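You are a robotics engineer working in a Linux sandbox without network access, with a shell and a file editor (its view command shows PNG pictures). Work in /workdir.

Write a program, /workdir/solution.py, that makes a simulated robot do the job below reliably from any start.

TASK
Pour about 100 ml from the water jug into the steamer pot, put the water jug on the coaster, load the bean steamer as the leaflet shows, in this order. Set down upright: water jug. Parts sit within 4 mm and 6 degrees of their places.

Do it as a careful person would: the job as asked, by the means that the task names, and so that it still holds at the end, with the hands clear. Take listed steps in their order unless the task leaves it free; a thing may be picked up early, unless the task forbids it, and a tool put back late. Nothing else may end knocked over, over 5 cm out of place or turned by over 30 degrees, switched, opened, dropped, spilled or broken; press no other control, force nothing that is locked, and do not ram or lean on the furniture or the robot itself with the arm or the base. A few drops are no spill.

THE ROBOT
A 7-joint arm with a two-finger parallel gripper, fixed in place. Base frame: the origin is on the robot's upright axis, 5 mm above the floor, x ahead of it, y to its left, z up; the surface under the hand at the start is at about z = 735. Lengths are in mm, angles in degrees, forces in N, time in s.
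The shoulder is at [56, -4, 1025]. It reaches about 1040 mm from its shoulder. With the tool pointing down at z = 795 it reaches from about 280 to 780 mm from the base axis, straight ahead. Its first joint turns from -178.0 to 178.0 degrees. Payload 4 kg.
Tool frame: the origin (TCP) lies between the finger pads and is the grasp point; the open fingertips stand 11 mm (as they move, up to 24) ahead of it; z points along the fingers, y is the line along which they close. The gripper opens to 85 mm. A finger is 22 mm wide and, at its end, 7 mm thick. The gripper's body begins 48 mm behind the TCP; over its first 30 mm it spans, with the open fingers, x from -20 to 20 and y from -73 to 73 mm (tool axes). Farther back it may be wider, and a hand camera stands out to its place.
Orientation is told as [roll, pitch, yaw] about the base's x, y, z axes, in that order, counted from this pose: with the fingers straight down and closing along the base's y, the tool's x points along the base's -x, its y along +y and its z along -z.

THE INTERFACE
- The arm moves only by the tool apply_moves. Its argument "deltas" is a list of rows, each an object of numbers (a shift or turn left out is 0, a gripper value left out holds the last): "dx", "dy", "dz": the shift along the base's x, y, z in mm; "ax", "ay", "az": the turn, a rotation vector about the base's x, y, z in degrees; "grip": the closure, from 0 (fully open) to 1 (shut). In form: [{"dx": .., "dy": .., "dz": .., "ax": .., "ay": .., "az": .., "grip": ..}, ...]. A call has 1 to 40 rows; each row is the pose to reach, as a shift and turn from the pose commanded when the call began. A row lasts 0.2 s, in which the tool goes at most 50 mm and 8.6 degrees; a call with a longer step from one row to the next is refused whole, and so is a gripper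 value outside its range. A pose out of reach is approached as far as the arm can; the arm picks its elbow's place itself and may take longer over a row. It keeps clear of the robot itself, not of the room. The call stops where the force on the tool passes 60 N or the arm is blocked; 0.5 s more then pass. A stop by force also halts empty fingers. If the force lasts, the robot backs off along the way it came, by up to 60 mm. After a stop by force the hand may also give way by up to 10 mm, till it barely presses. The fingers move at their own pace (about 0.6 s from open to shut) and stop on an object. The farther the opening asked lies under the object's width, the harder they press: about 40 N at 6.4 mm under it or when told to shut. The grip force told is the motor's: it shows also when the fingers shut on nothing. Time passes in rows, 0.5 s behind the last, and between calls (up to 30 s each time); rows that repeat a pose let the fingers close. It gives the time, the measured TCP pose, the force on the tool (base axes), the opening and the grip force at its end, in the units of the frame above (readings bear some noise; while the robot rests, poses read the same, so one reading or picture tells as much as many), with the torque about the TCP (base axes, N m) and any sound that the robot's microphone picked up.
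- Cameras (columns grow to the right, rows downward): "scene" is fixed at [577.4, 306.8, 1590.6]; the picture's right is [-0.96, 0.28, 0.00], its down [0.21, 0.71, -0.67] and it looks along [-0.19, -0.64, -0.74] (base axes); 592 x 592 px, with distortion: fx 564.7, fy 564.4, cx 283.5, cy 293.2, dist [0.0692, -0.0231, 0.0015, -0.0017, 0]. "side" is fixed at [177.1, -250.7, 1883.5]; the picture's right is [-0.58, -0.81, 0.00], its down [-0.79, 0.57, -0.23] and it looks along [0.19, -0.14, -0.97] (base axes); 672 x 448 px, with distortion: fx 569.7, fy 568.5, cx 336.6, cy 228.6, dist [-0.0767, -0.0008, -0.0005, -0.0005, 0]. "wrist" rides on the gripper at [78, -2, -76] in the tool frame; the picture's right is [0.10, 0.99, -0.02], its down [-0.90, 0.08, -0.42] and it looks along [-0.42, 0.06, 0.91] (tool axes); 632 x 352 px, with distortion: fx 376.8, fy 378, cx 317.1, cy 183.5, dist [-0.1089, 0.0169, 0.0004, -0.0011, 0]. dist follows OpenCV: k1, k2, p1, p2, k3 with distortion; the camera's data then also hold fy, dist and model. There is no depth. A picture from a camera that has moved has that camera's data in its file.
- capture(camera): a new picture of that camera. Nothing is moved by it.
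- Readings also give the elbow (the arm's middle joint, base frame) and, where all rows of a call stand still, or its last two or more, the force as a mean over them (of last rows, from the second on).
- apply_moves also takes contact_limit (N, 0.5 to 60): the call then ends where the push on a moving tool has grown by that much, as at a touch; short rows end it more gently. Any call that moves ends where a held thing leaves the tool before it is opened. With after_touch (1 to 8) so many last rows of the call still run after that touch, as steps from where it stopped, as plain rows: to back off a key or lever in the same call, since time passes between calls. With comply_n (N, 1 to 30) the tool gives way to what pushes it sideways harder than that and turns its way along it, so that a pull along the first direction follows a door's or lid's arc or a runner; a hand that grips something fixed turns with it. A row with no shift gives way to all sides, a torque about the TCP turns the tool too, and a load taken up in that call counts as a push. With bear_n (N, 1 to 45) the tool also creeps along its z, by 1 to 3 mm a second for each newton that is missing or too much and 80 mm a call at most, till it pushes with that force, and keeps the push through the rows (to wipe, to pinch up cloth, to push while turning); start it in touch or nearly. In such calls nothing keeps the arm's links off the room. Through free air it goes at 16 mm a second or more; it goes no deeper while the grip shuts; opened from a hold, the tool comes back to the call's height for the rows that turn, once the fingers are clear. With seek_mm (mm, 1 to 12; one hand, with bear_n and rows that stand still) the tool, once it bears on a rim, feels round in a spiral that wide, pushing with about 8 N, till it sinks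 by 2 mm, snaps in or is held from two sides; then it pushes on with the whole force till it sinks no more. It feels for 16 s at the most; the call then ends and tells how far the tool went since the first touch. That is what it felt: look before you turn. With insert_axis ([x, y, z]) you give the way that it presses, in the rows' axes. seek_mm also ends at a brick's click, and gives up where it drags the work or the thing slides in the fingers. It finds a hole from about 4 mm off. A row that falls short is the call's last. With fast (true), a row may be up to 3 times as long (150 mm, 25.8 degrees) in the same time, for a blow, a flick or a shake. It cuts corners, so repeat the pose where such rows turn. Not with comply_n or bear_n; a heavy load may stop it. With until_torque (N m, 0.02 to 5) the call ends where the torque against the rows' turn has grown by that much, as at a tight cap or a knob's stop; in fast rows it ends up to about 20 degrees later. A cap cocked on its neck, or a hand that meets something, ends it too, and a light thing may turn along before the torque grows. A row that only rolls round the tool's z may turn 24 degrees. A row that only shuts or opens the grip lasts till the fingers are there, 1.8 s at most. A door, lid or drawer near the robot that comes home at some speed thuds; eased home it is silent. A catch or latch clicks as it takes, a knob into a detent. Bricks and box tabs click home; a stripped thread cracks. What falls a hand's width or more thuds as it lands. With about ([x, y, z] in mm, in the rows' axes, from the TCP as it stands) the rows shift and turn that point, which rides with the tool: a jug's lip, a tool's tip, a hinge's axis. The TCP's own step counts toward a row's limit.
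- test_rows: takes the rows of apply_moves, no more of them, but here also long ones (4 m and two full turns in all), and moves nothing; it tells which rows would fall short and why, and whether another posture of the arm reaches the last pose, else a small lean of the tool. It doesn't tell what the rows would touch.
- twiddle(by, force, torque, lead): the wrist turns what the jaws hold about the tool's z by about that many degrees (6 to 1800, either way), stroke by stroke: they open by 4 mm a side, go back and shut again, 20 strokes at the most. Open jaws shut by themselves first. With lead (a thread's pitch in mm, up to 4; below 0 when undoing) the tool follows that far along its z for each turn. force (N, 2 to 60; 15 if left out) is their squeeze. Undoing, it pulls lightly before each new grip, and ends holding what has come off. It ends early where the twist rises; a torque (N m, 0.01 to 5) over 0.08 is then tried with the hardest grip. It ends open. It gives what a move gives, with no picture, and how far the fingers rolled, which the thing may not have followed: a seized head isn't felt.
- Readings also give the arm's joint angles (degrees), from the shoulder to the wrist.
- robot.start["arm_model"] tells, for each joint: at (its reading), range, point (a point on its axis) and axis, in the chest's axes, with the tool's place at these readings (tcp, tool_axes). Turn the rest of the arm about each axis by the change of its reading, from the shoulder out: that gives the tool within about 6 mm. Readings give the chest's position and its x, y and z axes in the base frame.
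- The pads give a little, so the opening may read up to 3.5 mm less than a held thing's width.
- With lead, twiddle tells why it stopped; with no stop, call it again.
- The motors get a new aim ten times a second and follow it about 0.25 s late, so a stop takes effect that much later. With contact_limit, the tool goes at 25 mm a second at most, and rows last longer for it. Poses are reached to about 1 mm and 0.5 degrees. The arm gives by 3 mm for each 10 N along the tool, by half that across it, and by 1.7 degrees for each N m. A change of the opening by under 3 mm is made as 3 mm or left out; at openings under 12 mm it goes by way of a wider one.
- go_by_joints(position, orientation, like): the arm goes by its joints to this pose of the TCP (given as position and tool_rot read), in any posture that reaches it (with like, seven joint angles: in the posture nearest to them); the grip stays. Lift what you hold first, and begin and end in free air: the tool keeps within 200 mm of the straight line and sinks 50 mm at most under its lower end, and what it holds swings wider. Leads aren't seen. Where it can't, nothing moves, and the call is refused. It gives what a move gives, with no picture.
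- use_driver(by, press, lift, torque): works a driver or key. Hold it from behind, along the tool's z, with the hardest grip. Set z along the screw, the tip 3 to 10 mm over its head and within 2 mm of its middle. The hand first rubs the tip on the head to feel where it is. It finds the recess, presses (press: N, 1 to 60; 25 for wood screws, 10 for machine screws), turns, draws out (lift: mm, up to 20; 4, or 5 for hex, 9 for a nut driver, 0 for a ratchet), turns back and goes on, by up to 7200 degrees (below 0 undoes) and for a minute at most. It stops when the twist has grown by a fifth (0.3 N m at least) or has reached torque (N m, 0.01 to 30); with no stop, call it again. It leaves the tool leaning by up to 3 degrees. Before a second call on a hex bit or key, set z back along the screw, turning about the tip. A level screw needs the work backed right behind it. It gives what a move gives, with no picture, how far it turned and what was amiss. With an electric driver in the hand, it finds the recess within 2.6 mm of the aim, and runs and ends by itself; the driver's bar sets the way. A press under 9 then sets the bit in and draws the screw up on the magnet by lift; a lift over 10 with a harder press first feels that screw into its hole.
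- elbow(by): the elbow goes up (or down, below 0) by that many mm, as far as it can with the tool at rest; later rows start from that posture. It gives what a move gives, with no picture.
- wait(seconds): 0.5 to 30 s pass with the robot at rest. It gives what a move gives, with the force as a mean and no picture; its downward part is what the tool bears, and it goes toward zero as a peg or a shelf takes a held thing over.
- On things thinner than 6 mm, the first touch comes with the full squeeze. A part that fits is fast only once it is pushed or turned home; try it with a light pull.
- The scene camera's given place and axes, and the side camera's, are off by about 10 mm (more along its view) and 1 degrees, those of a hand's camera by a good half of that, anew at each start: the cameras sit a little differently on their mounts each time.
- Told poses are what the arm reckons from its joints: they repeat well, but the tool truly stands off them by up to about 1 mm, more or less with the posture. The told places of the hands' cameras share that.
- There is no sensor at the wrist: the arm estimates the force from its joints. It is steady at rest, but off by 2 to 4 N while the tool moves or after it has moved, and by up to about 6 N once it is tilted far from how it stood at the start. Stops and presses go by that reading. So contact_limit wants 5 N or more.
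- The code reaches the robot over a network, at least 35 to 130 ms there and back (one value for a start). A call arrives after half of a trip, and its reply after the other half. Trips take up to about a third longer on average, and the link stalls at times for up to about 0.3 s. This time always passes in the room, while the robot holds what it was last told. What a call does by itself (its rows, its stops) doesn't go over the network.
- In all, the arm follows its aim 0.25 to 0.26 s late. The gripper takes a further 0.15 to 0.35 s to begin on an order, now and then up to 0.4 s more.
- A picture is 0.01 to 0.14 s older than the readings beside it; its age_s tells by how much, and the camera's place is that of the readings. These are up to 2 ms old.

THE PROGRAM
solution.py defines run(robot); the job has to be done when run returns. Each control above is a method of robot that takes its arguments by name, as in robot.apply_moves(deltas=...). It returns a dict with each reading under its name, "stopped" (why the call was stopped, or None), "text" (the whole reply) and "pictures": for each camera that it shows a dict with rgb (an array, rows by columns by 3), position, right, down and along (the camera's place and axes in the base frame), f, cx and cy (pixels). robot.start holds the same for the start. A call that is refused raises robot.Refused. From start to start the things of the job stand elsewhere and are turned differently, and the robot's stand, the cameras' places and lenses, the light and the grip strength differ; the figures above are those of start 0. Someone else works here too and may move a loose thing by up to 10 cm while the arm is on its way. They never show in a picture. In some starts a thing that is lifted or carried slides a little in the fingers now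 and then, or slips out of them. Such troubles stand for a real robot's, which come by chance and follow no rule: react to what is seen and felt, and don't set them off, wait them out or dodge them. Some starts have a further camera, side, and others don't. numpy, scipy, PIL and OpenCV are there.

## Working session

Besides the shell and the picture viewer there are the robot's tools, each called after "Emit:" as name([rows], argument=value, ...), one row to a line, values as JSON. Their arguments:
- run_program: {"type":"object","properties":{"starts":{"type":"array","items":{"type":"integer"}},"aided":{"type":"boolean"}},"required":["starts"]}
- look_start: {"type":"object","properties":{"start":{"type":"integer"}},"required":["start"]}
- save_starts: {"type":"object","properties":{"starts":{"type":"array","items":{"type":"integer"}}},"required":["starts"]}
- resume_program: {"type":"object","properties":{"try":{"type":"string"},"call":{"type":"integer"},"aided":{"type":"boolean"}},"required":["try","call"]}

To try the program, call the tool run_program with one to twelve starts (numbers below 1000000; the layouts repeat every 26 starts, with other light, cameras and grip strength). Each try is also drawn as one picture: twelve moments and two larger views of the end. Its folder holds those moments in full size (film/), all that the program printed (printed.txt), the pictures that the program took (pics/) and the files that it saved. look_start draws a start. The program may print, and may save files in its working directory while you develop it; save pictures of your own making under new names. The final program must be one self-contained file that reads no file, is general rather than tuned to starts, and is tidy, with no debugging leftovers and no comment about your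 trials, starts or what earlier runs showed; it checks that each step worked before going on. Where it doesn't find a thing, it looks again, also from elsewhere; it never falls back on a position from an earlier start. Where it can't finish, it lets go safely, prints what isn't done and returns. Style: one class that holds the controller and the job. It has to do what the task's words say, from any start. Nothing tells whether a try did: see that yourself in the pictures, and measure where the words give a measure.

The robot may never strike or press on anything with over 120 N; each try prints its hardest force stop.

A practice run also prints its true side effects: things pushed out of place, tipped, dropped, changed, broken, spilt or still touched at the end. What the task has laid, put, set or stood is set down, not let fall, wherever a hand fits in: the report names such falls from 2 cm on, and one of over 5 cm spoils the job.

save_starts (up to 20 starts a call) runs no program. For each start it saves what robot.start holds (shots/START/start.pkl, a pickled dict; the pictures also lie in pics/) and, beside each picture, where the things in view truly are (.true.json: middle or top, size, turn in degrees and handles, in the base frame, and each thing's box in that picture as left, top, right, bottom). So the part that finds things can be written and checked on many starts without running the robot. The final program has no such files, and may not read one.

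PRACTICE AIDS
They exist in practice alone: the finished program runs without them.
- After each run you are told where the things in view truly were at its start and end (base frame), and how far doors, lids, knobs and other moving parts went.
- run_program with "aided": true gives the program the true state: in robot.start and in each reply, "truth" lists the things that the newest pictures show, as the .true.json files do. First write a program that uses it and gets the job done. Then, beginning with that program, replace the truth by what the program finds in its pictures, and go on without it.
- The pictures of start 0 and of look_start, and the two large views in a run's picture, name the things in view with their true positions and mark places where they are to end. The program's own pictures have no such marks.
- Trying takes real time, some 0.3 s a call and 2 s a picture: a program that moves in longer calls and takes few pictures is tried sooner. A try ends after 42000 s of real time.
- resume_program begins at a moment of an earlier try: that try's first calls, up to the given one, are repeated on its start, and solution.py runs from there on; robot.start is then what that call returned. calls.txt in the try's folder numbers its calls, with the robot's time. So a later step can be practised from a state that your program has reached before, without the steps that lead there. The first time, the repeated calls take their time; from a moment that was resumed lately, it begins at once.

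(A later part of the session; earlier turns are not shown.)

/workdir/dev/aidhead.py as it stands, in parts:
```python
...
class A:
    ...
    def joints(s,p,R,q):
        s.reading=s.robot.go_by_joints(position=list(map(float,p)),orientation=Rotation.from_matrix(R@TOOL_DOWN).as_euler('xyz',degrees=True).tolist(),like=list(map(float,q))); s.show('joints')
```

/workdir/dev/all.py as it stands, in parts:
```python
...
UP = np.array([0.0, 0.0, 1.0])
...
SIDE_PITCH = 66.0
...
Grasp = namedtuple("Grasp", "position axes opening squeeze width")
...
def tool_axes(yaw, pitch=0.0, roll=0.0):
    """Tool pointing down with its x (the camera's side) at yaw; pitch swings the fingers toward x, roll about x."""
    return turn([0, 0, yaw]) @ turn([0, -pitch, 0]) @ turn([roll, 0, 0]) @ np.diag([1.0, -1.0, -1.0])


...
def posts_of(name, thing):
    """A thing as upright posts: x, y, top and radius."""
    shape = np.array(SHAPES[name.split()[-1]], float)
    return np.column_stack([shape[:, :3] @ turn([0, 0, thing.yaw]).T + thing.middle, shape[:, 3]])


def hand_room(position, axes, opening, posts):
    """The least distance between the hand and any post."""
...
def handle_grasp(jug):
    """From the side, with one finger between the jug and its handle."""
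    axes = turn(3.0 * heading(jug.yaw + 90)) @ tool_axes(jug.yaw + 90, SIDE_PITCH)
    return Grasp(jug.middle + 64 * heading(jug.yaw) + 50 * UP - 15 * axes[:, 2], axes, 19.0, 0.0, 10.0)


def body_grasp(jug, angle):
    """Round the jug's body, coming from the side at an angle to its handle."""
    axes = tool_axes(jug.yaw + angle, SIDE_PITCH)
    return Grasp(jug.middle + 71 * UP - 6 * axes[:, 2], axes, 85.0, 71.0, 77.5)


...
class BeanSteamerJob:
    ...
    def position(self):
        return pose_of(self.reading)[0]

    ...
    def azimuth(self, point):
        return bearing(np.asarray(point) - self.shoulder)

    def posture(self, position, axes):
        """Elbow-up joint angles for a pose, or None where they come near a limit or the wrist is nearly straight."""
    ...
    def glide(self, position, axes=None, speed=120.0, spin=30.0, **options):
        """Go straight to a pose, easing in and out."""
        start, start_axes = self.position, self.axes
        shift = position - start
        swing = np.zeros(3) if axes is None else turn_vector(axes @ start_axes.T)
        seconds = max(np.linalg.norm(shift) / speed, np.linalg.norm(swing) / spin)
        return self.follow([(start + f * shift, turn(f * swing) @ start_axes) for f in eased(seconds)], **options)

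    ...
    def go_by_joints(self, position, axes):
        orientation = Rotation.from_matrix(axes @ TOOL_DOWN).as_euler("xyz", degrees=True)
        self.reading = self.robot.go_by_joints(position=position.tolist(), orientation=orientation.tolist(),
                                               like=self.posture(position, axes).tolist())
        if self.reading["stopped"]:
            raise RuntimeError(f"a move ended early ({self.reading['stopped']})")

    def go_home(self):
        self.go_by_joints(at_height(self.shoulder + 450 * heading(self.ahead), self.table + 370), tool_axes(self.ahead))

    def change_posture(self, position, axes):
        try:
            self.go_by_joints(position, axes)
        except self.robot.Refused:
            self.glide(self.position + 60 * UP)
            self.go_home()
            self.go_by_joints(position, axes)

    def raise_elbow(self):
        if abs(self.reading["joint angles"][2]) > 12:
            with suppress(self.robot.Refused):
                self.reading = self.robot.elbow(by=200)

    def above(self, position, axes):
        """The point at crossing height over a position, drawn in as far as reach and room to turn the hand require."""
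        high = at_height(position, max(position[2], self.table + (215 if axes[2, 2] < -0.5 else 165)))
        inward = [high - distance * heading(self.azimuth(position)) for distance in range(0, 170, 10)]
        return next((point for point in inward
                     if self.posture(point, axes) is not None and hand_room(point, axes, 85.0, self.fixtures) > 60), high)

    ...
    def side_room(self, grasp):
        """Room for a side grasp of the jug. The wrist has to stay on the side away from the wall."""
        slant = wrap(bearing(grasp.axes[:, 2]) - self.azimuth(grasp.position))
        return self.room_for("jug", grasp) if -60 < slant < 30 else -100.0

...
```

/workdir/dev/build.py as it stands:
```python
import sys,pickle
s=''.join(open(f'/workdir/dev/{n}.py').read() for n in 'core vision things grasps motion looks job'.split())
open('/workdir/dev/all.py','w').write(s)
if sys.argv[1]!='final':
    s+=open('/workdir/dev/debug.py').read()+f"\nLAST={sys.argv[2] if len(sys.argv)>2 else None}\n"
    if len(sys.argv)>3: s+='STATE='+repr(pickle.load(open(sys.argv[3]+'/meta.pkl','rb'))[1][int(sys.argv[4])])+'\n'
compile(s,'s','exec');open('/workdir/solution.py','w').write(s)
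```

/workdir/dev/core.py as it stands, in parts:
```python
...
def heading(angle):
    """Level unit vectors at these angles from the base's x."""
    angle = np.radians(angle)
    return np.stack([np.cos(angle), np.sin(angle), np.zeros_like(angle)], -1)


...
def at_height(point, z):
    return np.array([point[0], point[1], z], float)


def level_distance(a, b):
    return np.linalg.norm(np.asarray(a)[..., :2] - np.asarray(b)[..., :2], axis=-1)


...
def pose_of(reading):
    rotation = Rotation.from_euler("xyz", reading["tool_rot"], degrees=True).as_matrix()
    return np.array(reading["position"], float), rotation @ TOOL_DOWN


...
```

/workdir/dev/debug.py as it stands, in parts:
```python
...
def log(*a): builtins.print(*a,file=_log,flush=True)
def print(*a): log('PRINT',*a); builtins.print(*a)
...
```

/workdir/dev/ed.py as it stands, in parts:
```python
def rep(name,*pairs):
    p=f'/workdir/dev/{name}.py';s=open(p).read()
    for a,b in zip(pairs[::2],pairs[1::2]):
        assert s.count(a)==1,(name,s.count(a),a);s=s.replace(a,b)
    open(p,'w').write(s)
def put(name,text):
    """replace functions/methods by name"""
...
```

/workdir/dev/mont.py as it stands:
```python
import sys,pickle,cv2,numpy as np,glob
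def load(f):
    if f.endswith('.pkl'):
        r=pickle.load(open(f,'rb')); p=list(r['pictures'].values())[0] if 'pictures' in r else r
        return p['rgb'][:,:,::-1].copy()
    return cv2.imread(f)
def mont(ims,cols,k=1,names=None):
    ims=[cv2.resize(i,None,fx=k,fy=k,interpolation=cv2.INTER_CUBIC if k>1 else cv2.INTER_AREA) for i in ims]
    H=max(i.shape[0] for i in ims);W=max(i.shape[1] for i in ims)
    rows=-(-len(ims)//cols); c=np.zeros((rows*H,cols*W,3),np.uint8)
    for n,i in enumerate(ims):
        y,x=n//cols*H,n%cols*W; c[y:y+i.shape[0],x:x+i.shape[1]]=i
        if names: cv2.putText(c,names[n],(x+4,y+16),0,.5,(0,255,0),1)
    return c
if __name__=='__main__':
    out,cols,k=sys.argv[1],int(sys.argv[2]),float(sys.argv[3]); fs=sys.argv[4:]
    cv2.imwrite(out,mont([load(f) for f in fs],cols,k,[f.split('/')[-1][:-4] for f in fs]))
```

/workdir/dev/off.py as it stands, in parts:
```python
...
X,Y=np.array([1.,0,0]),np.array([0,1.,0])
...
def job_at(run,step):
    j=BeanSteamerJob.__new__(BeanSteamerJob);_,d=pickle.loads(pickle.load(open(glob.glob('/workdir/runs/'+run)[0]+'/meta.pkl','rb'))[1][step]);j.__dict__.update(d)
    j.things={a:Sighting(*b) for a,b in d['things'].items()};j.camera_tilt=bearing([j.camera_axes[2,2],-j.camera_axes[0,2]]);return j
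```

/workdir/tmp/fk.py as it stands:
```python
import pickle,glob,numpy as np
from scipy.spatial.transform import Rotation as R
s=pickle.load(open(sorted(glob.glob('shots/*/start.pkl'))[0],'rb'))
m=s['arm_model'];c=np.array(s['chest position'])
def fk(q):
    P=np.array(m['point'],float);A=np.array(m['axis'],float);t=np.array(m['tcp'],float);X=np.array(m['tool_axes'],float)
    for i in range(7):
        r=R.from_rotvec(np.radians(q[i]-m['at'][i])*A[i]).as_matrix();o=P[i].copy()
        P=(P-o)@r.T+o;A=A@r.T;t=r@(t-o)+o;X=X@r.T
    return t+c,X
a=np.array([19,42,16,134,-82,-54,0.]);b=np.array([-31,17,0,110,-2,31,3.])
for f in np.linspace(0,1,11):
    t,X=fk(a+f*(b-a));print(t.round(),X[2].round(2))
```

```bash
cd /workdir; cat dev/looks.py; grep -n "^JUG\b\|^JUG \|def jug_model" -A14 dev/things.py | head -50
```

```text
    # ------------------------------------------------------------ looking

    def snap(self):
        picture = self.robot.capture(camera="wrist")["pictures"]["wrist"]
        return remounted(make_view(picture, pose_of(self.reading), self.opening), self.mount_error)

    def picture_from(self, stations):
        """A picture from the first (camera place, tool axes) that the arm reaches with room to spare; or None."""
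        posts = self.posts()
        for camera, axes in stations:
            position = camera - axes @ (self.camera_place + self.mount_error[:3])
            if self.room_on_way(position, axes, 85.0, posts) > 20:
                self.travel(position, axes)
                if self.opening < 80:
                    self.set_opening(85.0)
                return self.snap()
        return None

    def look(self, target, distance, yaws=None, lean=0.0):
        """A picture of a point from above it, or from as near above it as the arm gets."""
        yaws = self.azimuth(target) + np.array([0, 40, -40, 80, -80]) if yaws is None else yaws
        view = self.picture_from((target - (distance + back) * tool_axes(yaw, lean + more)[:, 2],
                                  tool_axes(yaw, lean + more + self.camera_tilt))
                                 for more in (0, 6, -6, 12, -12, 20, -20, 28) for back in (0, 35, 70) for yaw in yaws)
        if view is None:
            raise RuntimeError("the camera can't be brought over a thing")
        return view

    def survey(self, again=False):
        """Pictures of the whole table from a high arc round the robot; again takes them from other places."""
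        stations = [(angle, 450, 36) for angle in (50, 25, 0, -25, -50)]
        if again:
            stations = [(angle, 450, pitch) for angle in (-62, -37, -12, 12, 37, 62) for pitch in (15, 42)]
        views = [self.picture_from((at_height(self.shoulder + radius * heading(self.ahead + angle), self.table + 500),
                                    tool_axes(self.ahead + angle, pitch - less)) for less in (0, 5, 10))
                 for angle, radius, pitch in stations]
        self.overview = [view for view in views if view is not None]

    def whole_table(self, height=0.0):
        return level_grid(at_height(self.shoulder + 550 * heading(self.ahead), self.table + height), 660, 2.0)

    def find_fixtures(self):
        """Note the wall beside the table and the leaflet on it, which the hand has to stay clear of."""
        middle, aside = at_height(self.shoulder + 480 * heading(self.ahead), self.table), self.ahead - 90
        across = middle + np.arange(200, 900, 4)[:, None] * heading(aside)
        behind = level_grid(middle + 260 * heading(self.ahead), 300, 15).reshape(-1, 3)
        found = {"wall": search(self.overview, WALL, across, aside + np.arange(-40, 41, 1.5)),
                 "leaflet": search(self.overview, LEAFLET, behind, self.ahead + np.arange(-40, 41, 4))}
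        self.fixtures = np.vstack([np.zeros(4)] + [posts_of(*item) for item in found.items() if item[1].quality > 0.3])

    def calibrate_camera(self):
        """Find the wrist camera's true mounting and the table's height from views of the basket's holes."""
        self.mount_error = np.zeros(6)
        self.go_home()
        self.survey(again=bool(self.overview))
        self.find_fixtures()
        found = [(view, match_holes(view, self.table + 4)) for view in self.overview]
        view, holes = max(found, key=lambda pair: len(pair[1][0]) if pair[1] else 0)
        if holes is None:
            raise RuntimeError("the basket isn't in sight")
        floor = level_pattern(view, holes, self.table + 4)[0]
        sightings = []
        for yaw, pitch, roll, aside in ((0, 25, 0, 0), (0, 25, 27, -80), (80, 5, -8, 70), (80, 48, -10, 0),
                                        (0, 25, -27, 80), (-80, 5, 8, -70), (-80, 48, 10, 0), (0, 20, 0, 0)):
            choices = [tool_axes(self.azimuth(floor) + share * yaw, pitch, roll) for share in (1, 0.75, 0.5)]
            view = self.picture_from((floor - axes @ self.camera_axes @ [aside, -10, 280], axes) for axes in choices)
            holes = view and match_holes(view, floor[2], floor)
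            if holes:
                sightings.append((view, holes))
        if len(sightings) < 5:
            raise RuntimeError("too few pictures show the basket's holes")
        error, floor, misfit = calibrate(sightings, floor[2])
        if misfit.max() > 5:
            raise RuntimeError("the pictures of the basket disagree")
        self.mount_error, self.table = error, floor[2] - 4
        self.overview = [remounted(view, error) for view in self.overview]
        self.things["basket"] = fit_basket(remounted(sightings[-1][0], error), floor - 4 * UP)

    def inspect_round(self, name, place):
        """Look down on the pot, lid, coaster or jug near a place."""
        places, fit, height, least = ROUND_THINGS[name]
        view = self.look(place + height * UP, 250)
        fits = [fit([view], near) for near in places([view], level_grid(place, 230, 2.0))[:3]]
        fits = [fit for fit in fits
                if fit.quality > least and (name != "pot" or fit_basket(view, fit.middle, 20) is None)]
        return max(fits, key=lambda fit: fit.quality, default=None), view

    def inspect_basket(self, name, place):
        view = self.look(place, 260)
        if self.divided:
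            return fit_divided_basket(view, at_height(place, self.table + 60), self.things[name].yaw), view
        for height in sorted((self.table, self.table + 60), key=lambda z: abs(z - place[2])):
            basket = fit_basket(view, at_height(place, height))
            if basket:
                return basket, view
        return None, view

    def inspect_divider(self, name, place):
        azimuth = self.azimuth(place)
        yaw = azimuth + wrap(self.things[name].yaw - azimuth, 180) if name in self.things else azimuth
        view = self.look(place, 230, [yaw, yaw + 90, yaw - 90])
        fits = [settle([view], divider_model(DIVIDERS[name]), middle, yaw, "xya")
                for middle, yaw, quality in find_dividers([view], level_grid(place, 220, 1.5), DIVIDERS[name])[:3]
                if quality > 0.25]
        return next((fit for fit in fits if fit.quality > 0.2), None), view

    def inspect_bundle(self, name, place):
        """The clearest bundle near a place, on the table or in the basket, that isn't one of the others."""
        view, fits = self.look(place, 220), []
        for height, model, loose in ((14, BUNDLE, True), (64 + BUNDLE_HEIGHT, SHADED_BUNDLE, False)):
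            middle = at_height(place, self.table + height)
            starts = find_bundles([view], level_grid(middle, 160, 1.5))[:6]
            starts.append(Sighting(middle, best_yaw([view], widened(model), middle, range(0, 180, 4)), 0.0))
            fits += [settle([view], model, start.middle, start.yaw, "xya") for start in starts
                     if self.in_basket(start.middle) != loose]
        fits = [fit for fit in fits if fit.quality > 0.34 and self.may_be(name, fit.middle)]
        return max(fits, key=lambda fit: fit.quality - level_distance(fit.middle, place) / 300, default=None), view

    def twist_of_basket(self):
        """By how much the basket is turned on the pot, from a slanting picture of the handles on one side."""
        middle, yaw, _ = self.things["basket"]
        for outward in (yaw, yaw + 180):
            swings = [turn(lean * heading(outward + 90)) for lean in (28, 23, 33)]
            view = self.picture_from((middle + 100 * heading(outward) + distance * swing @ UP,
                                      swing @ tool_axes(self.azimuth(middle) + angle, self.camera_tilt))
                                     for distance in (250, 220, 290) for swing in swings
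                                     for angle in sorted(range(-120, 121, 30), key=abs))
            if view:
                fits = [search([view], HANDLE, [middle + height * UP], outward + np.arange(-25, 26))
                        for height in (46, -4)]
                upper, lower = (bearing(fit.middle + 100 * heading(fit.yaw) - middle) for fit in fits)
                if min(fit.quality for fit in fits) > 0.2:
                    return wrap(upper - lower)
        raise RuntimeError("the handles aren't in sight")

    def on_table(self, place):
        """Whether a place is within reach, and neither behind the leaflet nor in the wall."""
        way = np.column_stack([np.linspace(self.shoulder, place, 40), np.zeros(40)])
        return 280 < level_distance(place, self.shoulder) < 990 and floor_room(way, self.fixtures) > 0

    def in_basket(self, place):
        return level_distance(place, self.things["basket"].middle) < 90

    def may_be(self, name, place):
        """Whether no other bundle is known to lie at a place."""
        return all(level_distance(place, self.things[other].middle) > 18
                   for other in BUNDLES if other in self.things and other != name)

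    def likely_places(self, name):
        """Where the overview suggests that a thing is."""
        if name in ROUND_THINGS:
            places = ROUND_THINGS[name][0](self.overview, self.whole_table())
        elif name in DIVIDERS:
            places = [seen.middle for seen in find_dividers(self.overview, self.whole_table(48), DIVIDERS[name])]
            places[1:1] = [self.things[other].middle for other in DIVIDERS if other in self.things]
        elif name in BUNDLES:
            places = [middle for middle, _, quality in find_bundles(self.overview, self.whole_table(14))
                      if quality > 0.17 and not self.in_basket(middle) and self.may_be(name, middle)]
        else:
            places = [place for grid in map(self.whole_table, (0, 60))
                      for place in best_places(ring_score(self.overview, grid + 60 * UP, 80.5), grid, 0.45)[:2]]
        return list(filter(self.on_table, places))[:4]

    def places_to_try(self, name):
        """Where a thing was last seen, then where pictures from more and more viewpoints suggest it."""
        if name in self.things:
            yield self.things[name].middle
            if name in SEATS and self.things["basket"].middle[2] > self.table + 30:
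                yield self.things["basket"].middle + SEATS[name] * UP
            self.survey()
        yield from self.likely_places(name)
        self.overview += [self.look(at_height(self.things[other].middle, self.table), 430)
                          for other in ("coaster", "jug", "pot") if other in self.things]
        yield from self.likely_places(name)
        self.survey(again=True)
        yield from self.likely_places(name)

    def locate(self, name):
        """See where a thing is now, from right above it. Gives the thing and the picture."""
        inspect = (self.inspect_round if name in ROUND_THINGS else self.inspect_divider if name in DIVIDERS
                   else self.inspect_bundle if name in BUNDLES else self.inspect_basket)
        for place in self.places_to_try(name):
            for _ in range(4):
                thing, view = inspect(name, place)
                if thing is None or not self.on_table(thing.middle):
                    break
                self.things[name] = thing
                if level_distance(thing.middle, place) < (4 if name in DIVIDERS else 20):
                    return thing, view
                place = thing.middle
        raise RuntimeError(f"the {name} isn't in sight")

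    def find_things(self):
        self.find_fixtures()
        for name in ("lid", "pot", *DIVIDERS, "jug", "coaster", *BUNDLES):
            if name not in self.things:
                self.locate(name)
        self.board = np.array([np.r_[self.things[name].middle, 135] for name in DIVIDERS])
217:def jug_model():
218-    angle = np.arange(-180.0, 180.0, 4.0)
219-    radius = 39 + 7.3 * np.exp(-((180 - np.abs(angle)) / 21) ** 2)
220-    handle = np.vstack([edges([(x, side * 10.3, 85) for x in range(45, 66)], (0, side, 0), BLUE) for side in (1, -1)])
221-    return np.vstack([lines(radius[:, None] * heading(angle) + 93.5 * UP, 2 * heading(angle), BLUE), handle])
222-
223-
224-POT_RIM = lines(80 * AROUND + 69.5 * UP, 2.5 * AROUND, LIGHT)
225-POT = np.vstack([POT_RIM, handles_model(56)])
226-BASKET_HANDLES = handles_model(46)
227-HANDLE = np.split(handles_model(0), 2)[0]
228-DIVIDED_BASKET = np.vstack([placed(POT_RIM, -10, 0), placed(divider_model(BLUE), 44, 90),
229-                            placed(divider_model(YELLOW), 44, 0)])
230-LID = np.vstack([edges(17.5 * AROUND + 55.5 * UP, AROUND), edges(72 * AROUND + 12 * UP, AROUND),
231-                 edges(83.3 * AROUND + 8 * UP, AROUND)])
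--
233:JUG = jug_model()
234-WALL = lines([(0, y, 0) for y in range(-180, 181, 20)], (14, 0, 0), DARK)
235-LEAFLET = np.vstack([edges([(0, y, 0) for y in range(-195, 196, 30)], (-10, 0, 0), (-1, 0, 1))]
236-                    + [edges([(0.55 * z, side * 210, z) for z in range(15, 120, 20)], (0, side * 10, 0), (-1, 0, 1))
237-                       for side in (1, -1)])
238-BUNDLE = bundle_model(GREEN)
239-SHADED_BUNDLE = np.vstack([bundle_model((-1, 0.7, 0)),
240-                           mirrored(lines([(x, 0, 8.5) for x in (15, 20, 25)], (0, 2, 0), DARK))])
241-
242-
243-def pot_places(views, grid):
244-    return best_places(ring_score(views, grid + 70 * UP, 80.5), grid, 0.5)
245-
246-
247-def lid_places(views, grid):
```

```bash
cd /workdir; cat > tmp/t.py <<'E'
exec(open('dev/off.py').read())
for run in ('029_start130','029_start156','029_start143','029_start144','029_start145'):
    j=job_at(run,2); jug=j.things['jug']
    for z in (64,66,68):
        def bg(jug, angle):
            axes = tool_axes(jug.yaw + angle, SIDE_PITCH)
            return Grasp(jug.middle + z * UP - 6 * axes[:, 2], axes, 85.0, 71.0, 77.5)
        plans=[]
        for angle in (55, 45, 35, -35, -45, -55, 62, -62):
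            grasp = bg(jug, angle)
            for slant in (0, 8, -8, 16, -16, 22, -22):
                turned = jug._replace(yaw=j.azimuth(jug.middle) - 90 + slant)
                rs = list(map(j.side_room, (grasp, bg(turned, angle), handle_grasp(turned))))
                plans.append((round(min(min(rs), 12) - abs(slant) / 10,1), angle, slant,np.round(rs,1).tolist()))
        print(run,z,round(j.side_room(handle_grasp(jug)),1),sorted(plans,reverse=True)[:2])
E
python3 tmp/t.py | sed 's/np.float64//g'
```

```text
029_start130 64 -100.0 [((3.3), 62, 22, [29.7, 5.5, 9.1]), ((0.9), 45, 0, [17.8, 0.9, 8.0])]
029_start130 66 -100.0 [((5.1), 62, 22, [31.3, 7.3, 9.1]), ((2.8), 45, 0, [19.4, 2.8, 8.0])]
029_start130 68 -100.0 [((6.6), 62, 22, [33.0, 8.8, 9.1]), ((4.7), 45, 0, [21.1, 4.7, 8.0])]
029_start156 64 -100.0 [((3.5), 62, 22, [30.3, 5.7, 8.0]), ((1.1), 62, 16, [30.3, 2.7, 7.7])]
029_start156 66 -100.0 [((5.4), 62, 22, [31.9, 7.6, 8.0]), ((2.8), 62, 16, [31.9, 4.4, 7.7])]
029_start156 68 -100.0 [((5.8), 62, 22, [33.5, 9.5, 8.0]), ((4.6), 62, 16, [33.5, 6.2, 7.7])]
029_start143 64 -100.0 [(9.8, 62, 22, [34.6, 13.4, 78.6]), ((7.5), 62, 16, [34.6, 9.1, 67.2])]
029_start143 66 -100.0 [(9.8, 62, 22, [36.0, 15.1, 78.6]), ((9.2), 62, 16, [36.0, 10.8, 67.2])]
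029_start143 68 -100.0 [(10.4, 62, 16, [37.5, 12.6, 67.2]), (9.8, 62, 22, [37.5, 16.9, 78.6])]
029_start144 64 -100.0 [(10.4, 62, 16, [34.3, 14.0, 31.9]), (9.8, 62, 22, [34.3, 19.0, 31.1])]
029_start144 66 -100.0 [(10.4, 62, 16, [36.1, 15.7, 31.9]), ((9.9), 62, 8, [36.1, 10.7, 37.1])]
029_start144 68 -100.0 [(11.2, 62, 8, [37.9, 12.4, 37.1]), (10.4, 62, 16, [37.9, 17.4, 31.9])]
029_start145 64 -100.0 [((10.6), 62, 8, [39.4, 11.4, 76.0]), (10.4, 62, 16, [39.4, 19.0, 91.8])]
029_start145 66 -100.0 [(11.2, 62, 8, [40.8, 13.0, 76.0]), (10.4, 62, 16, [40.8, 20.7, 91.8])]
029_start145 68 -100.0 [(11.2, 62, 8, [42.1, 14.6, 76.0]), (10.4, 62, 16, [42.1, 22.2, 91.8])]
```

```bash
cd /workdir; cat > tmp/e.py <<'E'
exec(open('dev/ed.py').read())
rep('grasps','jug.middle + 71 * UP - 6 * axes[:, 2], axes, 85.0, 71.0, 77.5)','jug.middle + 65 * UP - 6 * axes[:, 2], axes, 85.0, 71.0, 78.5)')
put('motion','''    def change_posture(self, position, axes):
        """Go to a pose by the joints. The hand dips on such a way, so it begins and ends well above the things."""
        self.glide(self.above(self.position, self.axes, SWINGING_HEIGHT))
        highs = [self.above(position, axes, height) for height in (SWINGING_HEIGHT, SWINGING_HEIGHT - 40)]
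        high = next((high for high in highs if self.posture(high, axes) is not None), position)
        try:
            self.go_by_joints(high, axes)
        except self.robot.Refused:
            self.go_home()
            self.go_by_joints(high, axes)
        self.glide(position, axes)
''')
put('motion','''    def above(self, position, axes, height=None):
        """The point at crossing height over a position, drawn in as far as reach and room to turn require."""
        height = height or (215 if axes[2, 2] < -0.5 else 165)
        high = at_height(position, max(position[2], self.table + height))
        inward = [high - distance * heading(self.azimuth(position)) for distance in range(0, 170, 10)]
        return next((point for point in inward if self.posture(point, axes) is not None
                     and hand_room(point, axes, 85.0, self.fixtures) > 60), high)
''')
E
cat dev/ed.py; python3 tmp/e.py; sed -n 1,40p dev/core.py; grep -h "go_by_joints" runs/029*/log.txt | grep -v go_home | sed 's/^#[0-9]* //; s/ F .* q / /; s/ t [0-9.]* / /' | awk '{$1=substr($1,1,40); print}' | head -60
```

```text
def rep(name,*pairs):
    p=f'/workdir/dev/{name}.py';s=open(p).read()
    for a,b in zip(pairs[::2],pairs[1::2]):
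        assert s.count(a)==1,(name,s.count(a),a);s=s.replace(a,b)
    open(p,'w').write(s)
def put(name,text):
    """replace functions/methods by name"""
    import re
    p=f'/workdir/dev/{name}.py';s=open(p).read()
    m=re.match(r'\n*( *)def (\w+)',text);ind,fn=m.groups()
    a=s.index(f'\n{ind}def {fn}(')+1
    e=re.search(r'\n\n+ {0,%d}[^ \n]'%len(ind),s[a:]);b=a+e.start() if e else len(s.rstrip('\n'))
    open(p,'w').write(s[:a]+text.strip('\n')+s[b:])
from collections import namedtuple
from contextlib import suppress
from functools import partial

import cv2
import numpy as np
from scipy import ndimage, optimize
from scipy.spatial import cKDTree
from scipy.spatial.transform import Rotation

UP = np.array([0.0, 0.0, 1.0])
TOOL_DOWN = np.diag([-1.0, 1.0, -1.0])
HOLE_RINGS = ((14, 8), (26, 12), (38, 20), (50, 24), (62, 32))

JUG_HEIGHT, LIP_RADIUS = 95.0, 41.0
BUNDLE_HEIGHT, BUNDLE_RING = 11.3, 49.5
KNOB_HEIGHT = 46.0
SIDE_PITCH = 66.0
HOVER = 60.0
PORTION = 100.0
GENTLY = {"speed": 110.0, "spin": 20.0}

Sighting = namedtuple("Sighting", "middle yaw quality")
Grasp = namedtuple("Grasp", "position axes opening squeeze width")


# ---------------------------------------------------------------- geometry

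def turn(vector):
    """Rotation matrix of a rotation vector in degrees."""
    return cv2.Rodrigues(np.radians(np.asarray(vector, float)))[0]


def turn_vector(matrix):
    return Rotation.from_matrix(matrix).as_rotvec(degrees=True)


def lean_of(axes):
    return np.degrees(np.arccos(np.clip(axes[2, 2], -1, 1)))

calibrate_camera/picture_from/travel/cha [627.2, -134.7, 954.4] [27.1, 25.0, 151.8] [5, 37, 2, 81, 39, 62, -58]
pour/take_jug/turn_jug/grip_jug/take/tra [194.8, -717.2, 899.4] [0.8, 66.0, 130.7] [-95, 51, 0, 95, 64, -45, -32]
pour/locate/inspect_round/look/picture_f [420.8, -415.6, 972.3] [0.3, 22.9, 130.0] [-49, 22, 0, 98, 1, 37, -2]
pour/take_jug/turn_jug/grip_jug/take/tra [193.2, -718.3, 899.3] [0.2, 66.0, 130.7] [-95, 51, 0, 94, 65, -46, -33]
pour/locate/inspect_round/look/picture_f [420.9, -414.7, 971.7] [0.1, 22.8, 130.4] [-49, 22, 0, 98, 0, 37, -1]
pour/take_jug/turn_jug/grip_jug/take/tra [191.5, -720.2, 899.6] [-0.4, 65.8, 131.2] [-96, 52, 0, 92, 68, -47, -36]
pour/take_jug/inspect_jug/locate/inspect [229.9, -718.4, 948.9] [0.1, 22.8, 102.5] [-75, 47, 2, 55, -1, 53, 0]
pour/take_jug/grip_jug/take/travel/chang [137.5, -747.0, 898.7] [-6.9, 65.8, 119.8] [-100, 53, 0, 88, 70, -45, -42]
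park_jug/locate/inspect_round/look/pictu [122.8, -655.8, 949.4] [-0.2, 23.1, 94.8] [-84, 36, 0, 77, 0, 42, 0]
calibrate_camera/picture_from/travel/cha [533.5, 341.5, 954.9] [26.8, 25.0, -159.9] [53, 38, -1, 80, 41, 64, -59]
pour/take_jug/turn_jug/grip_jug/take/tra [611.1, -342.4, 895.6] [-0.3, 66.0, 157.7] [-40, 44, -1, 121, 19, -52, -4]
pour/take_jug/inspect_jug/locate/inspect [621.8, -340.4, 945.5] [-0.3, 21.9, 148.8] [-30, 37, 1, 76, -2, 44, 1]
pour/take_jug/grip_jug/take/travel/chang [573.4, -386.2, 895.5] [-7.2, 65.6, 142.0] [-42, 43, 0, 122, 14, -52, -6]
park_jug/locate/inspect_round/look/pictu [489.3, -331.7, 945.9] [-0.3, 21.7, 142.3] [-38, 23, 0, 100, 0, 34, 0]
calibrate_camera/picture_from/travel/cha [664.6, -164.7, 955.0] [26.8, 24.7, 151.3] [2, 42, 2, 71, 37, 64, -51]
pour/take_jug/grip_jug/take/travel/chang [169.1, -745.0, 913.7] [-6.8, 65.8, 113.3] [-94, 49, 0, 94, 54, -39, -33]
park_jug/locate/inspect_round/look/pictu [160.5, -651.0, 963.6] [-0.1, 25.1, 98.7] [-81, 34, 0, 79, 0, 41, 0]
park_jug/take_jug/grip_jug/take/travel/c [112.1, -616.6, 913.1] [-7.0, 65.7, 79.0] [-78, 40, 0, 127, -16, -53, 0]
park_jug/locate/inspect_round/look/pictu [160.7, -651.2, 963.8] [-0.1, 25.2, 98.7] [-82, 34, -1, 79, 0, 41, 0]
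calibrate_camera/picture_from/travel/cha [550.2, 387.8, 954.9] [26.9, 24.9, -154.5] [55, 42, 0, 72, 39, 64, -52]
pour/take_jug/grip_jug/take/travel/chang [567.7, -336.3, 897.3] [-6.9, 65.7, 161.2] [-51, 43, 0, 122, 44, -55, -13]
park_jug/locate/inspect_round/look/pictu [476.3, -250.5, 947.4] [-0.3, 21.4, 150.1] [-31, 17, 0, 110, -2, 31, 3]
park_jug/take_jug/grip_jug/take/travel/c [530.3, -262.9, 896.4] [-7.8, 65.5, 109.3] [0, 42, 2, 127, -63, -59, 5]
park_jug/locate/inspect_round/look/pictu [564.6, -278.8, 947.5] [-0.1, 21.4, 152.3] [-28, 27, 1, 93, -2, 37, 3]
calibrate_camera/picture_from/travel/cha [589.3, 205.9, 955.0] [26.9, 24.9, -172.6] [38, 35, -1, 85, 42, 61, -60]
pour/take_jug/turn_jug/grip_jug/take/tra [586.7, -462.2, 905.9] [-0.1, 65.7, 136.6] [-40, 44, 0, 112, -4, -42, 1]
pour/take_jug/inspect_jug/locate/inspect [594.6, -480.2, 956.5] [0.1, 26.2, 138.7] [-41, 42, 1, 66, -1, 45, 1]
pour/take_jug/grip_jug/take/travel/chang [539.9, -534.1, 906.1] [-7.0, 65.8, 148.1] [-62, 48, 0, 101, 53, -43, -29]
park_jug/locate/inspect_round/look/pictu [461.0, -438.4, 956.8] [0.0, 26.1, 133.1] [-47, 26, 0, 94, -1, 32, 1]
calibrate_camera/picture_from/travel/cha [552.3, 444.6, 954.9] [26.7, 24.7, -152.8] [58, 47, 0, 60, 37, 69, -49]
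pour/take_jug/turn_jug/grip_jug/take/tra [607.2, -240.4, 905.4] [0.6, 65.9, 145.4] [-12, 41, 1, 130, -22, -57, 3]
pour/take_jug/inspect_jug/locate/inspect [623.1, -253.5, 954.6] [-0.1, 24.7, 155.3] [-24, 30, 0, 88, 0, 36, 0]
pour/take_jug/grip_jug/take/travel/chang [566.0, -305.8, 905.5] [-7.2, 65.7, 148.0] [-38, 40, 0, 132, 14, -58, -4]
park_jug/locate/inspect_round/look/pictu [477.7, -263.3, 955.0] [-0.1, 25.2, 147.0] [-30, 15, 2, 112, -1, 26, 0]
park_jug/take_jug/grip_jug/take/travel/c [435.6, -236.5, 904.8] [-6.9, 65.7, 93.5] [9, 41, 2, 130, -90, -63, 6]
park_jug/locate/inspect_round/look/pictu [477.9, -262.8, 955.4] [0.1, 25.2, 147.3] [-30, 15, 2, 112, 0, 26, 0]
calibrate_camera/picture_from/travel/cha [558.1, 240.1, 955.1] [27.1, 24.9, -169.4] [45, 34, 1, 87, 40, 61, -61]
pour/take_jug/turn_jug/grip_jug/take/tra [588.4, -442.3, 900.9] [0.1, 65.7, 144.5] [-42, 45, 0, 114, 10, -45, -4]
pour/take_jug/inspect_jug/locate/inspect [608.0, -453.8, 950.6] [-0.1, 28.2, 140.3] [-39, 40, 0, 71, 0, 39, 0]
pour/take_jug/grip_jug/take/travel/chang [543.2, -483.1, 900.3] [-7.2, 65.6, 133.5] [-50, 45, 0, 115, 13, -46, -7]
park_jug/locate/inspect_round/look/pictu [469.7, -428.9, 951.3] [0.2, 28.2, 133.9] [-44, 26, 2, 98, -2, 27, 2]
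calibrate_camera/picture_from/travel/cha [625.9, 182.2, 955.1] [26.8, 24.9, -175.5] [35, 38, 0, 79, 40, 62, -56]
pour/take_jug/turn_jug/grip_jug/take/tra [629.7, -501.7, 902.7] [0.5, 65.9, 159.8] [-53, 51, -1, 94, 49, -38, -27]
pour/locate/inspect_round/look/picture_f [604.9, -136.6, 980.7] [-0.1, 26.6, 166.3] [-14, 21, 0, 99, -1, 32, 1]
pour/take_jug/turn_jug/grip_jug/take/tra [630.6, -503.3, 902.2] [0.4, 65.8, 158.9] [-53, 51, -1, 94, 48, -38, -26]
pour/locate/inspect_round/look/picture_f [605.4, -137.1, 980.6] [-0.1, 26.4, 166.4] [-14, 21, 0, 99, 0, 33, 1]
pour/take_jug/turn_jug/grip_jug/take/tra [631.4, -506.0, 903.1] [0.1, 65.9, 158.5] [-54, 51, -2, 93, 48, -37, -26]
pour/locate/inspect_round/look/picture_f [605.3, -136.3, 980.5] [0.3, 26.5, 166.4] [-14, 21, 0, 99, 0, 33, 0]
pour/take_jug/turn_jug/grip_jug/take/tra [632.3, -507.5, 902.2] [-0.1, 65.8, 157.6] [-52, 51, -1, 94, 47, -37, -26]
pour/take_jug/inspect_jug/locate/inspect [650.5, -505.0, 952.4] [-0.1, 26.4, 139.6] [-40, 51, 0, 48, -1, 53, 1]
pour/take_jug/grip_jug/take/travel/chang [591.9, -536.9, 902.4] [-7.1, 65.7, 133.9] [-50, 49, 0, 100, 17, -36, -12]
park_jug/locate/inspect_round/look/pictu [478.7, -514.6, 953.2] [-0.1, 26.2, 129.3] [-51, 35, -1, 80, 1, 37, 0]
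calibrate_camera/picture_from/travel/cha [569.0, -180.5, 955.2] [27.0, 25.0, 144.1] [1, 33, 2, 89, 40, 61, -62]
pour/take_jug/turn_jug/grip_jug/take/tra [156.2, -725.6, 898.2] [0.2, 65.8, 108.1] [-89, 48, 0, 104, 24, -40, -11]
pour/locate/inspect_round/look/picture_f [387.7, -477.4, 964.9] [0.0, 24.2, 125.0] [-56, 25, 0, 94, 0, 35, 0]
pour/take_jug/turn_jug/grip_jug/take/tra [154.5, -727.4, 897.7] [0.0, 66.1, 108.0] [-89, 48, 0, 104, 24, -40, -11]
pour/locate/inspect_round/look/picture_f [387.5, -476.5, 965.7] [0.2, 24.4, 125.0] [-55, 25, 0, 95, 0, 35, 1]
pour/take_jug/turn_jug/grip_jug/take/tra [164.4, -727.6, 897.7] [0.5, 65.8, 98.0] [-81, 48, 0, 105, -1, -39, 0]
pour/take_jug/inspect_jug/locate/inspect [160.7, -752.3, 947.8] [-0.2, 24.3, 98.3] [-82, 50, 0, 51, -1, 54, 1]
pour/take_jug/grip_jug/take/travel/chang [97.6, -729.2, 897.9] [-7.2, 65.7, 91.4] [-91, 47, 0, 106, 15, -40, -10]
```

```bash
cd /workdir; sed -i 's/^HOVER = 60.0$/HOVER = 60.0\nSWINGING_HEIGHT = 290.0/' dev/core.py; cat > tmp/t.py <<'E'
exec(open('dev/off.py').read())
exec(open('tmp/fk.py').read().split('a=np.array([19')[0])
pat=re.compile(r'#(\d+) (\S*) t [\d.]+ (\[.*?\]) (\[.*?\]) F .* w ([\d.]+) .* q (\[.*?\])')
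for run in sorted(glob.glob('runs/02[789]*')):
    try: j=job_at(run[5:],2)
    except Exception as e: continue
    L=[pat.match(l) for l in open(run+'/log.txt')];L=[x.groups() for x in L if x]
    out=[]
    for a,b in zip(L,L[1:]):
        if 'change_posture' not in b[1] or 'go_home' in b[1]: continue
        if b[1].startswith('park'):
            try: j=job_at(run[5:],4)
            except: continue
        P=[(np.array(eval(x[2])),pose_of({'position':eval(x[2]),'tool_rot':eval(x[3])})[1]) for x in (a,b)]
        def room(qa,qb):
            r=[fk(np.array(qa)+f*(np.array(qb)-qa)) for f in np.linspace(0,1,15)]
            th=np.vstack([posts_of(*i) for i in j.things.items()])
            return [int(min(hand_room(t,X.T,float(a[4]),p) for t,X in r)) for p in (th,j.fixtures)]
        H=[j.above(p,x,SWINGING_HEIGHT) for p,x in P];Q=[j.posture(h,x) for h,(p,x) in zip(H,P)]
        out.append((b[1][:4],room(eval(a[5]),eval(b[5])),room(*Q) if all(q is not None for q in Q) else [q is None for q in Q],[int(level_distance(h,p)) for h,(p,x) in zip(H,P)]))
    print(run[5:],'old',np.min([o[1] for o in out],0),'new',np.min([o[2] for o in out],0),'in',np.max([o[3] for o in out]))
E
python3 tmp/t.py
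```

```text
028_start130 old [ 69 100] new [131 119] in 29
028_start131 old [12 66] new [127  68] in 0
028_start132 old [37 23] new [131  -5] in 0
028_start133 old [21 88] new [131  96] in 0
028_start134 old [30  1] new [131 -15] in 0
028_start135 old [33 93] new [131  71] in 0
028_start136 old [ 16 107] new [124 106] in 0
028_start137 old [10 70] new [131  45] in 0
028_start138 old [ 11 -11] new [130 -15] in 0
028_start140 old [17 43] new [131  19] in 0
028_start141 old [ 7 64] new [107  62] in 0
029_start130 old [31 19] new [131  -5] in 0
029_start131 old [16 64] new [128  66] in 0
029_start132 old [25 16] new [131  -5] in 0
029_start138 old [19 -7] new [130 -15] in 0
029_start139 old [23 60] new [115  28] in 0
029_start141 old [13 63] new [108  65] in 0
029_start142 old [20 86] new [120 116] in 0
029_start143 old [-2 56] new [131  28] in 0
029_start144 old [30 47] new [131  91] in 0
029_start145 old [ 56 -12] new [130 -15] in 0
029_start156 old [27 16] new [131  -6] in 0
029_start161 old [27 80] new [140  65] in 0
```

```bash
cd /workdir; cat > tmp/t.py <<'E'
exec(open('dev/off.py').read())
exec(open('tmp/fk.py').read().split('a=np.array([19')[0])
pat=re.compile(r'#(\d+) (\S*) t [\d.]+ (\[.*?\]) (\[.*?\]) F .* w ([\d.]+) .* q (\[.*?\])')
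for run in ['runs/028_start134','runs/029_start130','runs/029_start138','runs/029_start145','runs/028_start140']:
    j=job_at(run[5:],2)
    L=[pat.match(l) for l in open(run+'/log.txt')];L=[x.groups() for x in L if x]
    seen=set()
    for a,b in zip(L,L[1:]):
        if 'change_posture' not in b[1] or 'go_home' in b[1] or b[1] in seen: continue
        seen.add(b[1])
        P=[(np.array(eval(x[2])),pose_of({'position':eval(x[2]),'tool_rot':eval(x[3])})[1]) for x in (a,b)]
        def room(qa,qb):
            r=[fk(np.array(qa)+f*(np.array(qb)-qa)) for f in np.linspace(0,1,6)]
            return [[int(hand_room(t,X.T,float(a[4]),p)) for t,X in r] for p in (j.fixtures[1:2],j.fixtures[2:])]
        H=[j.above(p,x,SWINGING_HEIGHT) for p,x in P];Q=[j.posture(h,x) for h,(p,x) in zip(H,P)]
        r=room(*Q)
        if np.min(r)<30: print(run[5:],b[1][:25],r,np.round(Q).astype(int).tolist(),'old',np.min(room(eval(a[5]),eval(b[5])),1))
E
python3 tmp/t.py
```

```text
028_start134 pour/take_jug/grip_jug/ta [[105, 64, 2, -15, 10, 114], [369, 451, 519, 535, 490, 391]] [[-59, 39, 0, 76, -59, 54, 95], [-58, 36, 0, 97, 72, -37, -53]] old [  1 349]
029_start130 pour/take_jug/turn_jug/gr [[151, 75, 9, -5, 49, 169], [339, 409, 470, 472, 404, 302]] [[-98, 41, 0, 69, -51, 55, 85], [-95, 39, 0, 92, 81, -41, -55]] old [ 20 253]
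029_start130 pour/take_jug/grip_jug/ta [[211, 94, 13, -1, 47, 129], [282, 369, 432, 449, 426, 363]] [[-77, 46, 0, 46, 0, 65, 0], [-100, 42, 0, 85, 86, -43, -64]] old [ 27 257]
029_start138 pour/take_jug/grip_jug/ta [[62, 53, -2, -15, 11, 103], [386, 448, 513, 512, 465, 363]] [[-55, 23, 0, 100, -56, 53, 102], [-51, 26, 0, 119, 60, -42, -36]] old [ -7 326]
029_start145 pour/take_jug/turn_jug/gr [[89, 41, -15, -15, 17, 140], [355, 420, 485, 492, 426, 322]] [[-57, 38, 0, 78, -60, 54, 96], [-54, 35, 0, 99, 77, -42, -50]] old [-11 282]
028_start140 pour/take_jug/grip_jug/ta [[86, 86, 42, 18, 53, 139], [347, 411, 471, 480, 444, 358]] [[-41, 30, 0, 89, -59, 53, 99], [-35, 26, 0, 115, 51, -36, -35]] old [ 43 323]
```

```bash
cd /workdir; cat > tmp/t.py <<'E'
exec(open('dev/off.py').read())
exec(open('tmp/fk.py').read().split('a=np.array([19')[0])
pat=re.compile(r'#(\d+) (\S*) t [\d.]+ (\[.*?\]) (\[.*?\]) F .* w ([\d.]+) .* q (\[.*?\])')
for run in sorted(glob.glob('runs/02[89]*')):
    try: j=job_at(run[5:],2)
    except Exception as e: continue
    L=[pat.match(l) for l in open(run+'/log.txt')];L=[x.groups() for x in L if x]
    out=[];home=j.posture(at_height(j.shoulder + 450 * heading(j.ahead), j.table + 370), tool_axes(j.ahead))
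    th=np.vstack([posts_of(*i) for i in j.things.items()])
    for a,b in zip(L,L[1:]):
        if 'change_posture' not in b[1] or 'go_home' in b[1]: continue
        P=[(np.array(eval(x[2])),pose_of({'position':eval(x[2]),'tool_rot':eval(x[3])})[1]) for x in (a,b)]
        def room(qa,qb):
            r=[fk(np.array(qa)+f*(np.array(qb)-qa)) for f in np.linspace(0,1,15)]
            T=np.array([t for t,_ in r]);d=(T[-1]-T[0]);d/=np.linalg.norm(d)
            off=np.linalg.norm(np.cross(T-T[0],d),axis=1).max();sink=min(T[0,2],T[-1,2])-T[:,2].min()
            return [int(min(hand_room(t,X.T,float(a[4]),p) for t,X in r)) for p in (th,j.fixtures[1:2],j.fixtures[2:])]+[-int(off),-int(sink)]
        row=[]
        for h in (None,240,290):
            H=[j.above(p,x,h) for p,x in P];Q=[j.posture(h,x) for h,(p,x) in zip(H,P)]
            row.append(np.min([room(q,home) for q in Q if q is not None],0))
        out.append(row)
    print(run[5:],np.min(out,0).tolist())
E
python3 tmp/t.py
```

```text
028_start130 [[105, 120, 211, -56, 0], [128, 127, 219, -53, 0], [176, 141, 242, -48, 0]]
028_start131 [[42, 116, 57, -262, -37], [111, 116, 91, -264, -20], [156, 116, 122, -270, -16]]
028_start132 [[60, 122, 203, -103, -9], [129, 122, 214, -91, -15], [177, 119, 237, -83, -22]]
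028_start133 [[43, 113, 106, -265, -31], [111, 113, 135, -234, -13], [155, 113, 157, -219, -20]]
028_start134 [[60, 105, 241, -132, -23], [128, 104, 251, -115, -25], [177, 97, 273, -102, -29]]
028_start135 [[58, 134, 235, -115, -10], [126, 134, 245, -101, -17], [176, 134, 264, -92, -24]]
028_start136 [[52, 106, 93, -235, -30], [124, 106, 120, -211, -14], [176, 106, 135, -199, -2]]
028_start137 [[49, 134, 171, -206, -24], [123, 134, 204, -186, -16], [175, 134, 223, -176, -7]]
028_start138 [[41, 63, 169, -257, -43], [121, 63, 182, -217, -22], [178, 63, 204, -199, -7]]
028_start140 [[43, 86, 141, -239, -26], [120, 86, 175, -219, -12], [174, 86, 198, -211, -2]]
028_start141 [[31, 62, 98, -262, -42], [103, 62, 133, -258, -21], [150, 62, 156, -263, -21]]
029_start130 [[58, 104, 153, -113, -8], [120, 99, 184, -109, -14], [170, 95, 203, -113, -22]]
029_start131 [[41, 116, 59, -260, -31], [110, 116, 92, -262, -17], [155, 116, 122, -268, -18]]
029_start132 [[60, 124, 211, -146, -11], [129, 124, 222, -136, -14], [177, 119, 245, -131, -21]]
029_start138 [[35, 62, 146, -257, -43], [110, 62, 177, -219, -22], [167, 62, 200, -213, -9]]
029_start139 [[56, 115, 91, -170, -21], [120, 106, 121, -179, -23], [168, 98, 140, -190, -26]]
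029_start141 [[31, 65, 101, -267, -40], [103, 65, 135, -255, -19], [149, 65, 159, -260, -21]]
029_start142 [[47, 135, 51, -269, -23], [116, 135, 84, -274, -15], [161, 136, 121, -282, -16]]
029_start143 [[58, 143, 68, -236, -7], [120, 143, 99, -246, -14], [170, 143, 130, -257, -21]]
029_start144 [[58, 147, 70, -245, -12], [120, 147, 107, -252, -18], [170, 147, 144, -259, -25]]
029_start145 [[58, 89, 230, -85, 0], [132, 89, 239, -80, 0], [182, 89, 257, -73, 0]]
029_start156 [[58, 97, 160, -108, -8], [120, 91, 191, -105, -15], [170, 87, 210, -109, -22]]
029_start161 [[59, 127, 244, -109, -10], [127, 127, 251, -97, -16], [176, 127, 274, -89, -24]]
```

```bash
cd /workdir; cat > tmp/t.py <<'E'
exec(open('dev/off.py').read())
exec(open('tmp/fk.py').read().split('a=np.array([19')[0])
pat=re.compile(r'#(\d+) (\S*) t [\d.]+ (\[.*?\]) (\[.*?\]) F .* w ([\d.]+) .* q (\[.*?\])')
V=[(0,450,0,370),(15,450,0,370),(0,500,25,330),(12,500,25,330),(20,500,25,330),(10,560,30,300),(20,560,30,300),(10,450,20,370)]
out=[]
for run in sorted(glob.glob('runs/02[89]*')):
    try: j=job_at(run[5:],2)
    except Exception as e: continue
    L=[pat.match(l) for l in open(run+'/log.txt')];L=[x.groups() for x in L if x]
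    th=np.vstack([posts_of(*i) for i in j.things.items()]);seen=set()
    for a,b in zip(L,L[1:]):
        if 'change_posture' not in b[1] or 'go_home' in b[1] or b[1] in seen: continue
        seen.add(b[1])
        P=[(np.array(eval(x[2])),pose_of({'position':eval(x[2]),'tool_rot':eval(x[3])})[1]) for x in (a,b)]
        def room(qa,qb):
            r=[fk(np.array(qa)+f*(np.array(qb)-qa)) for f in np.linspace(0,1,9)]
            T=np.array([t for t,_ in r]);d=(T[-1]-T[0]);d/=np.linalg.norm(d)
            off=np.linalg.norm(np.cross(T-T[0],d),axis=1).max();sink=min(T[0,2],T[-1,2])-T[:,2].min()
            return [int(min(hand_room(t,X.T,float(a[4]),p) for t,X in r)) for p in (th,j.fixtures[1:2],j.fixtures[2:])]+[-int(off),-int(sink)]
        row=[]
        H=[j.above(p,x,240) for p,x in P];Q=[j.posture(h,x) for h,(p,x) in zip(H,P)]
        az=np.mean([j.azimuth(p) for p,_ in P])
        for da,r,pitch,z in V:
            home=j.posture(at_height(j.shoulder + r * heading(az+da), j.table + z), tool_axes(az+da,pitch))
            row.append(np.min([room(q,home) for q in Q if q is not None],0))
        out.append(row)
for v,o in zip(V,np.min(out,0).tolist()): print(v,o)
E
python3 tmp/t.py
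```

```text
(0, 450, 0, 370) [110, -2, 119, -309, -25]
(15, 450, 0, 370) [104, 49, 96, -265, -25]
(0, 500, 25, 330) [120, 46, 164, -202, -13]
(12, 500, 25, 330) [120, 62, 145, -187, -13]
(20, 500, 25, 330) [120, 62, 133, -198, -13]
(10, 560, 30, 300) [120, 62, 140, -161, -36]
(20, 560, 30, 300) [120, 62, 124, -171, -36]
(10, 450, 20, 370) [120, 62, 145, -214, -8]
```

```bash
cd /workdir; sed -i 's/^SWINGING_HEIGHT = 290.0$/SWINGING_HEIGHT = 240.0/' dev/core.py; cat > tmp/e.py <<'E'
exec(open('dev/ed.py').read())
put('motion','''    def change_posture(self, position, axes):
        """Go to a pose by the joints. The hand dips and swings out on such a way, so it leads up and off the wall."""
        self.glide(self.above(self.position, self.axes, SWINGING_HEIGHT))
        azimuth = (self.azimuth(self.position) + self.azimuth(position)) / 2 + 12
        between = at_height(self.shoulder + 550 * heading(azimuth), self.table + 310), tool_axes(azimuth, 30)
        high = self.above(position, axes, SWINGING_HEIGHT)
        for pose in (between, (position if self.posture(high, axes) is None else high, axes)):
            try:
                self.go_by_joints(*pose)
            except self.robot.Refused:
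                self.go_home()
                self.go_by_joints(*pose)
        self.glide(position, axes)
''')
E
python3 tmp/e.py; python3 dev/build.py dev; cat dev/ok.py
```

```text
exec(open('/workdir/dev/off.py').read())
for run in sorted(glob.glob('/workdir/runs/'+sys.argv[1])):
    M=pickle.load(open(run+'/meta.pkl','rb'))[0];L=open(run+'/log.txt').read()
    def last(n,k=1): return next((tr(m,n) for m in M[::-1] if len(tr(m,n))>=k),[])
    try:
        P,B,D,C,J=(last(n)[0] for n in ('pot','basket','lid','coaster','jug'));c=np.array(B['centre'])
        o=[f"jug {level_distance(np.array(J['centre'])-11.3*heading(J['yaw']),C['centre']):.1f}",f"bask {level_distance(c,P['centre']):.1f}/{wrap(B['yaw']-P['yaw'],180):.0f}",f"lid {level_distance(c,D['centre']):.1f}/{D['tilt']}",'beans']
        for t in last('bundle',4):
            a=B['yaw']+45+90*np.floor((bearing(t['centre']-c)-B['yaw'])/90)
            o.append(f"{level_distance(t['centre'],c+49.5*heading(a)):.1f}/{wrap(t['yaw']-a-90,180):.0f}")
    except Exception as e: o=[repr(e)]
    print(run.split('/')[-1],*o,'| lays',L.count('lay_bundle/snap'),'parks',L.count('stand_jug/snap'),'tips',L.count('pour/snap'),'shifts',L.count('= free_place'),'lids',L.count('close_lid/snap'),'turns',L.count('turn_basket/grip_basket/take/snap'))
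```

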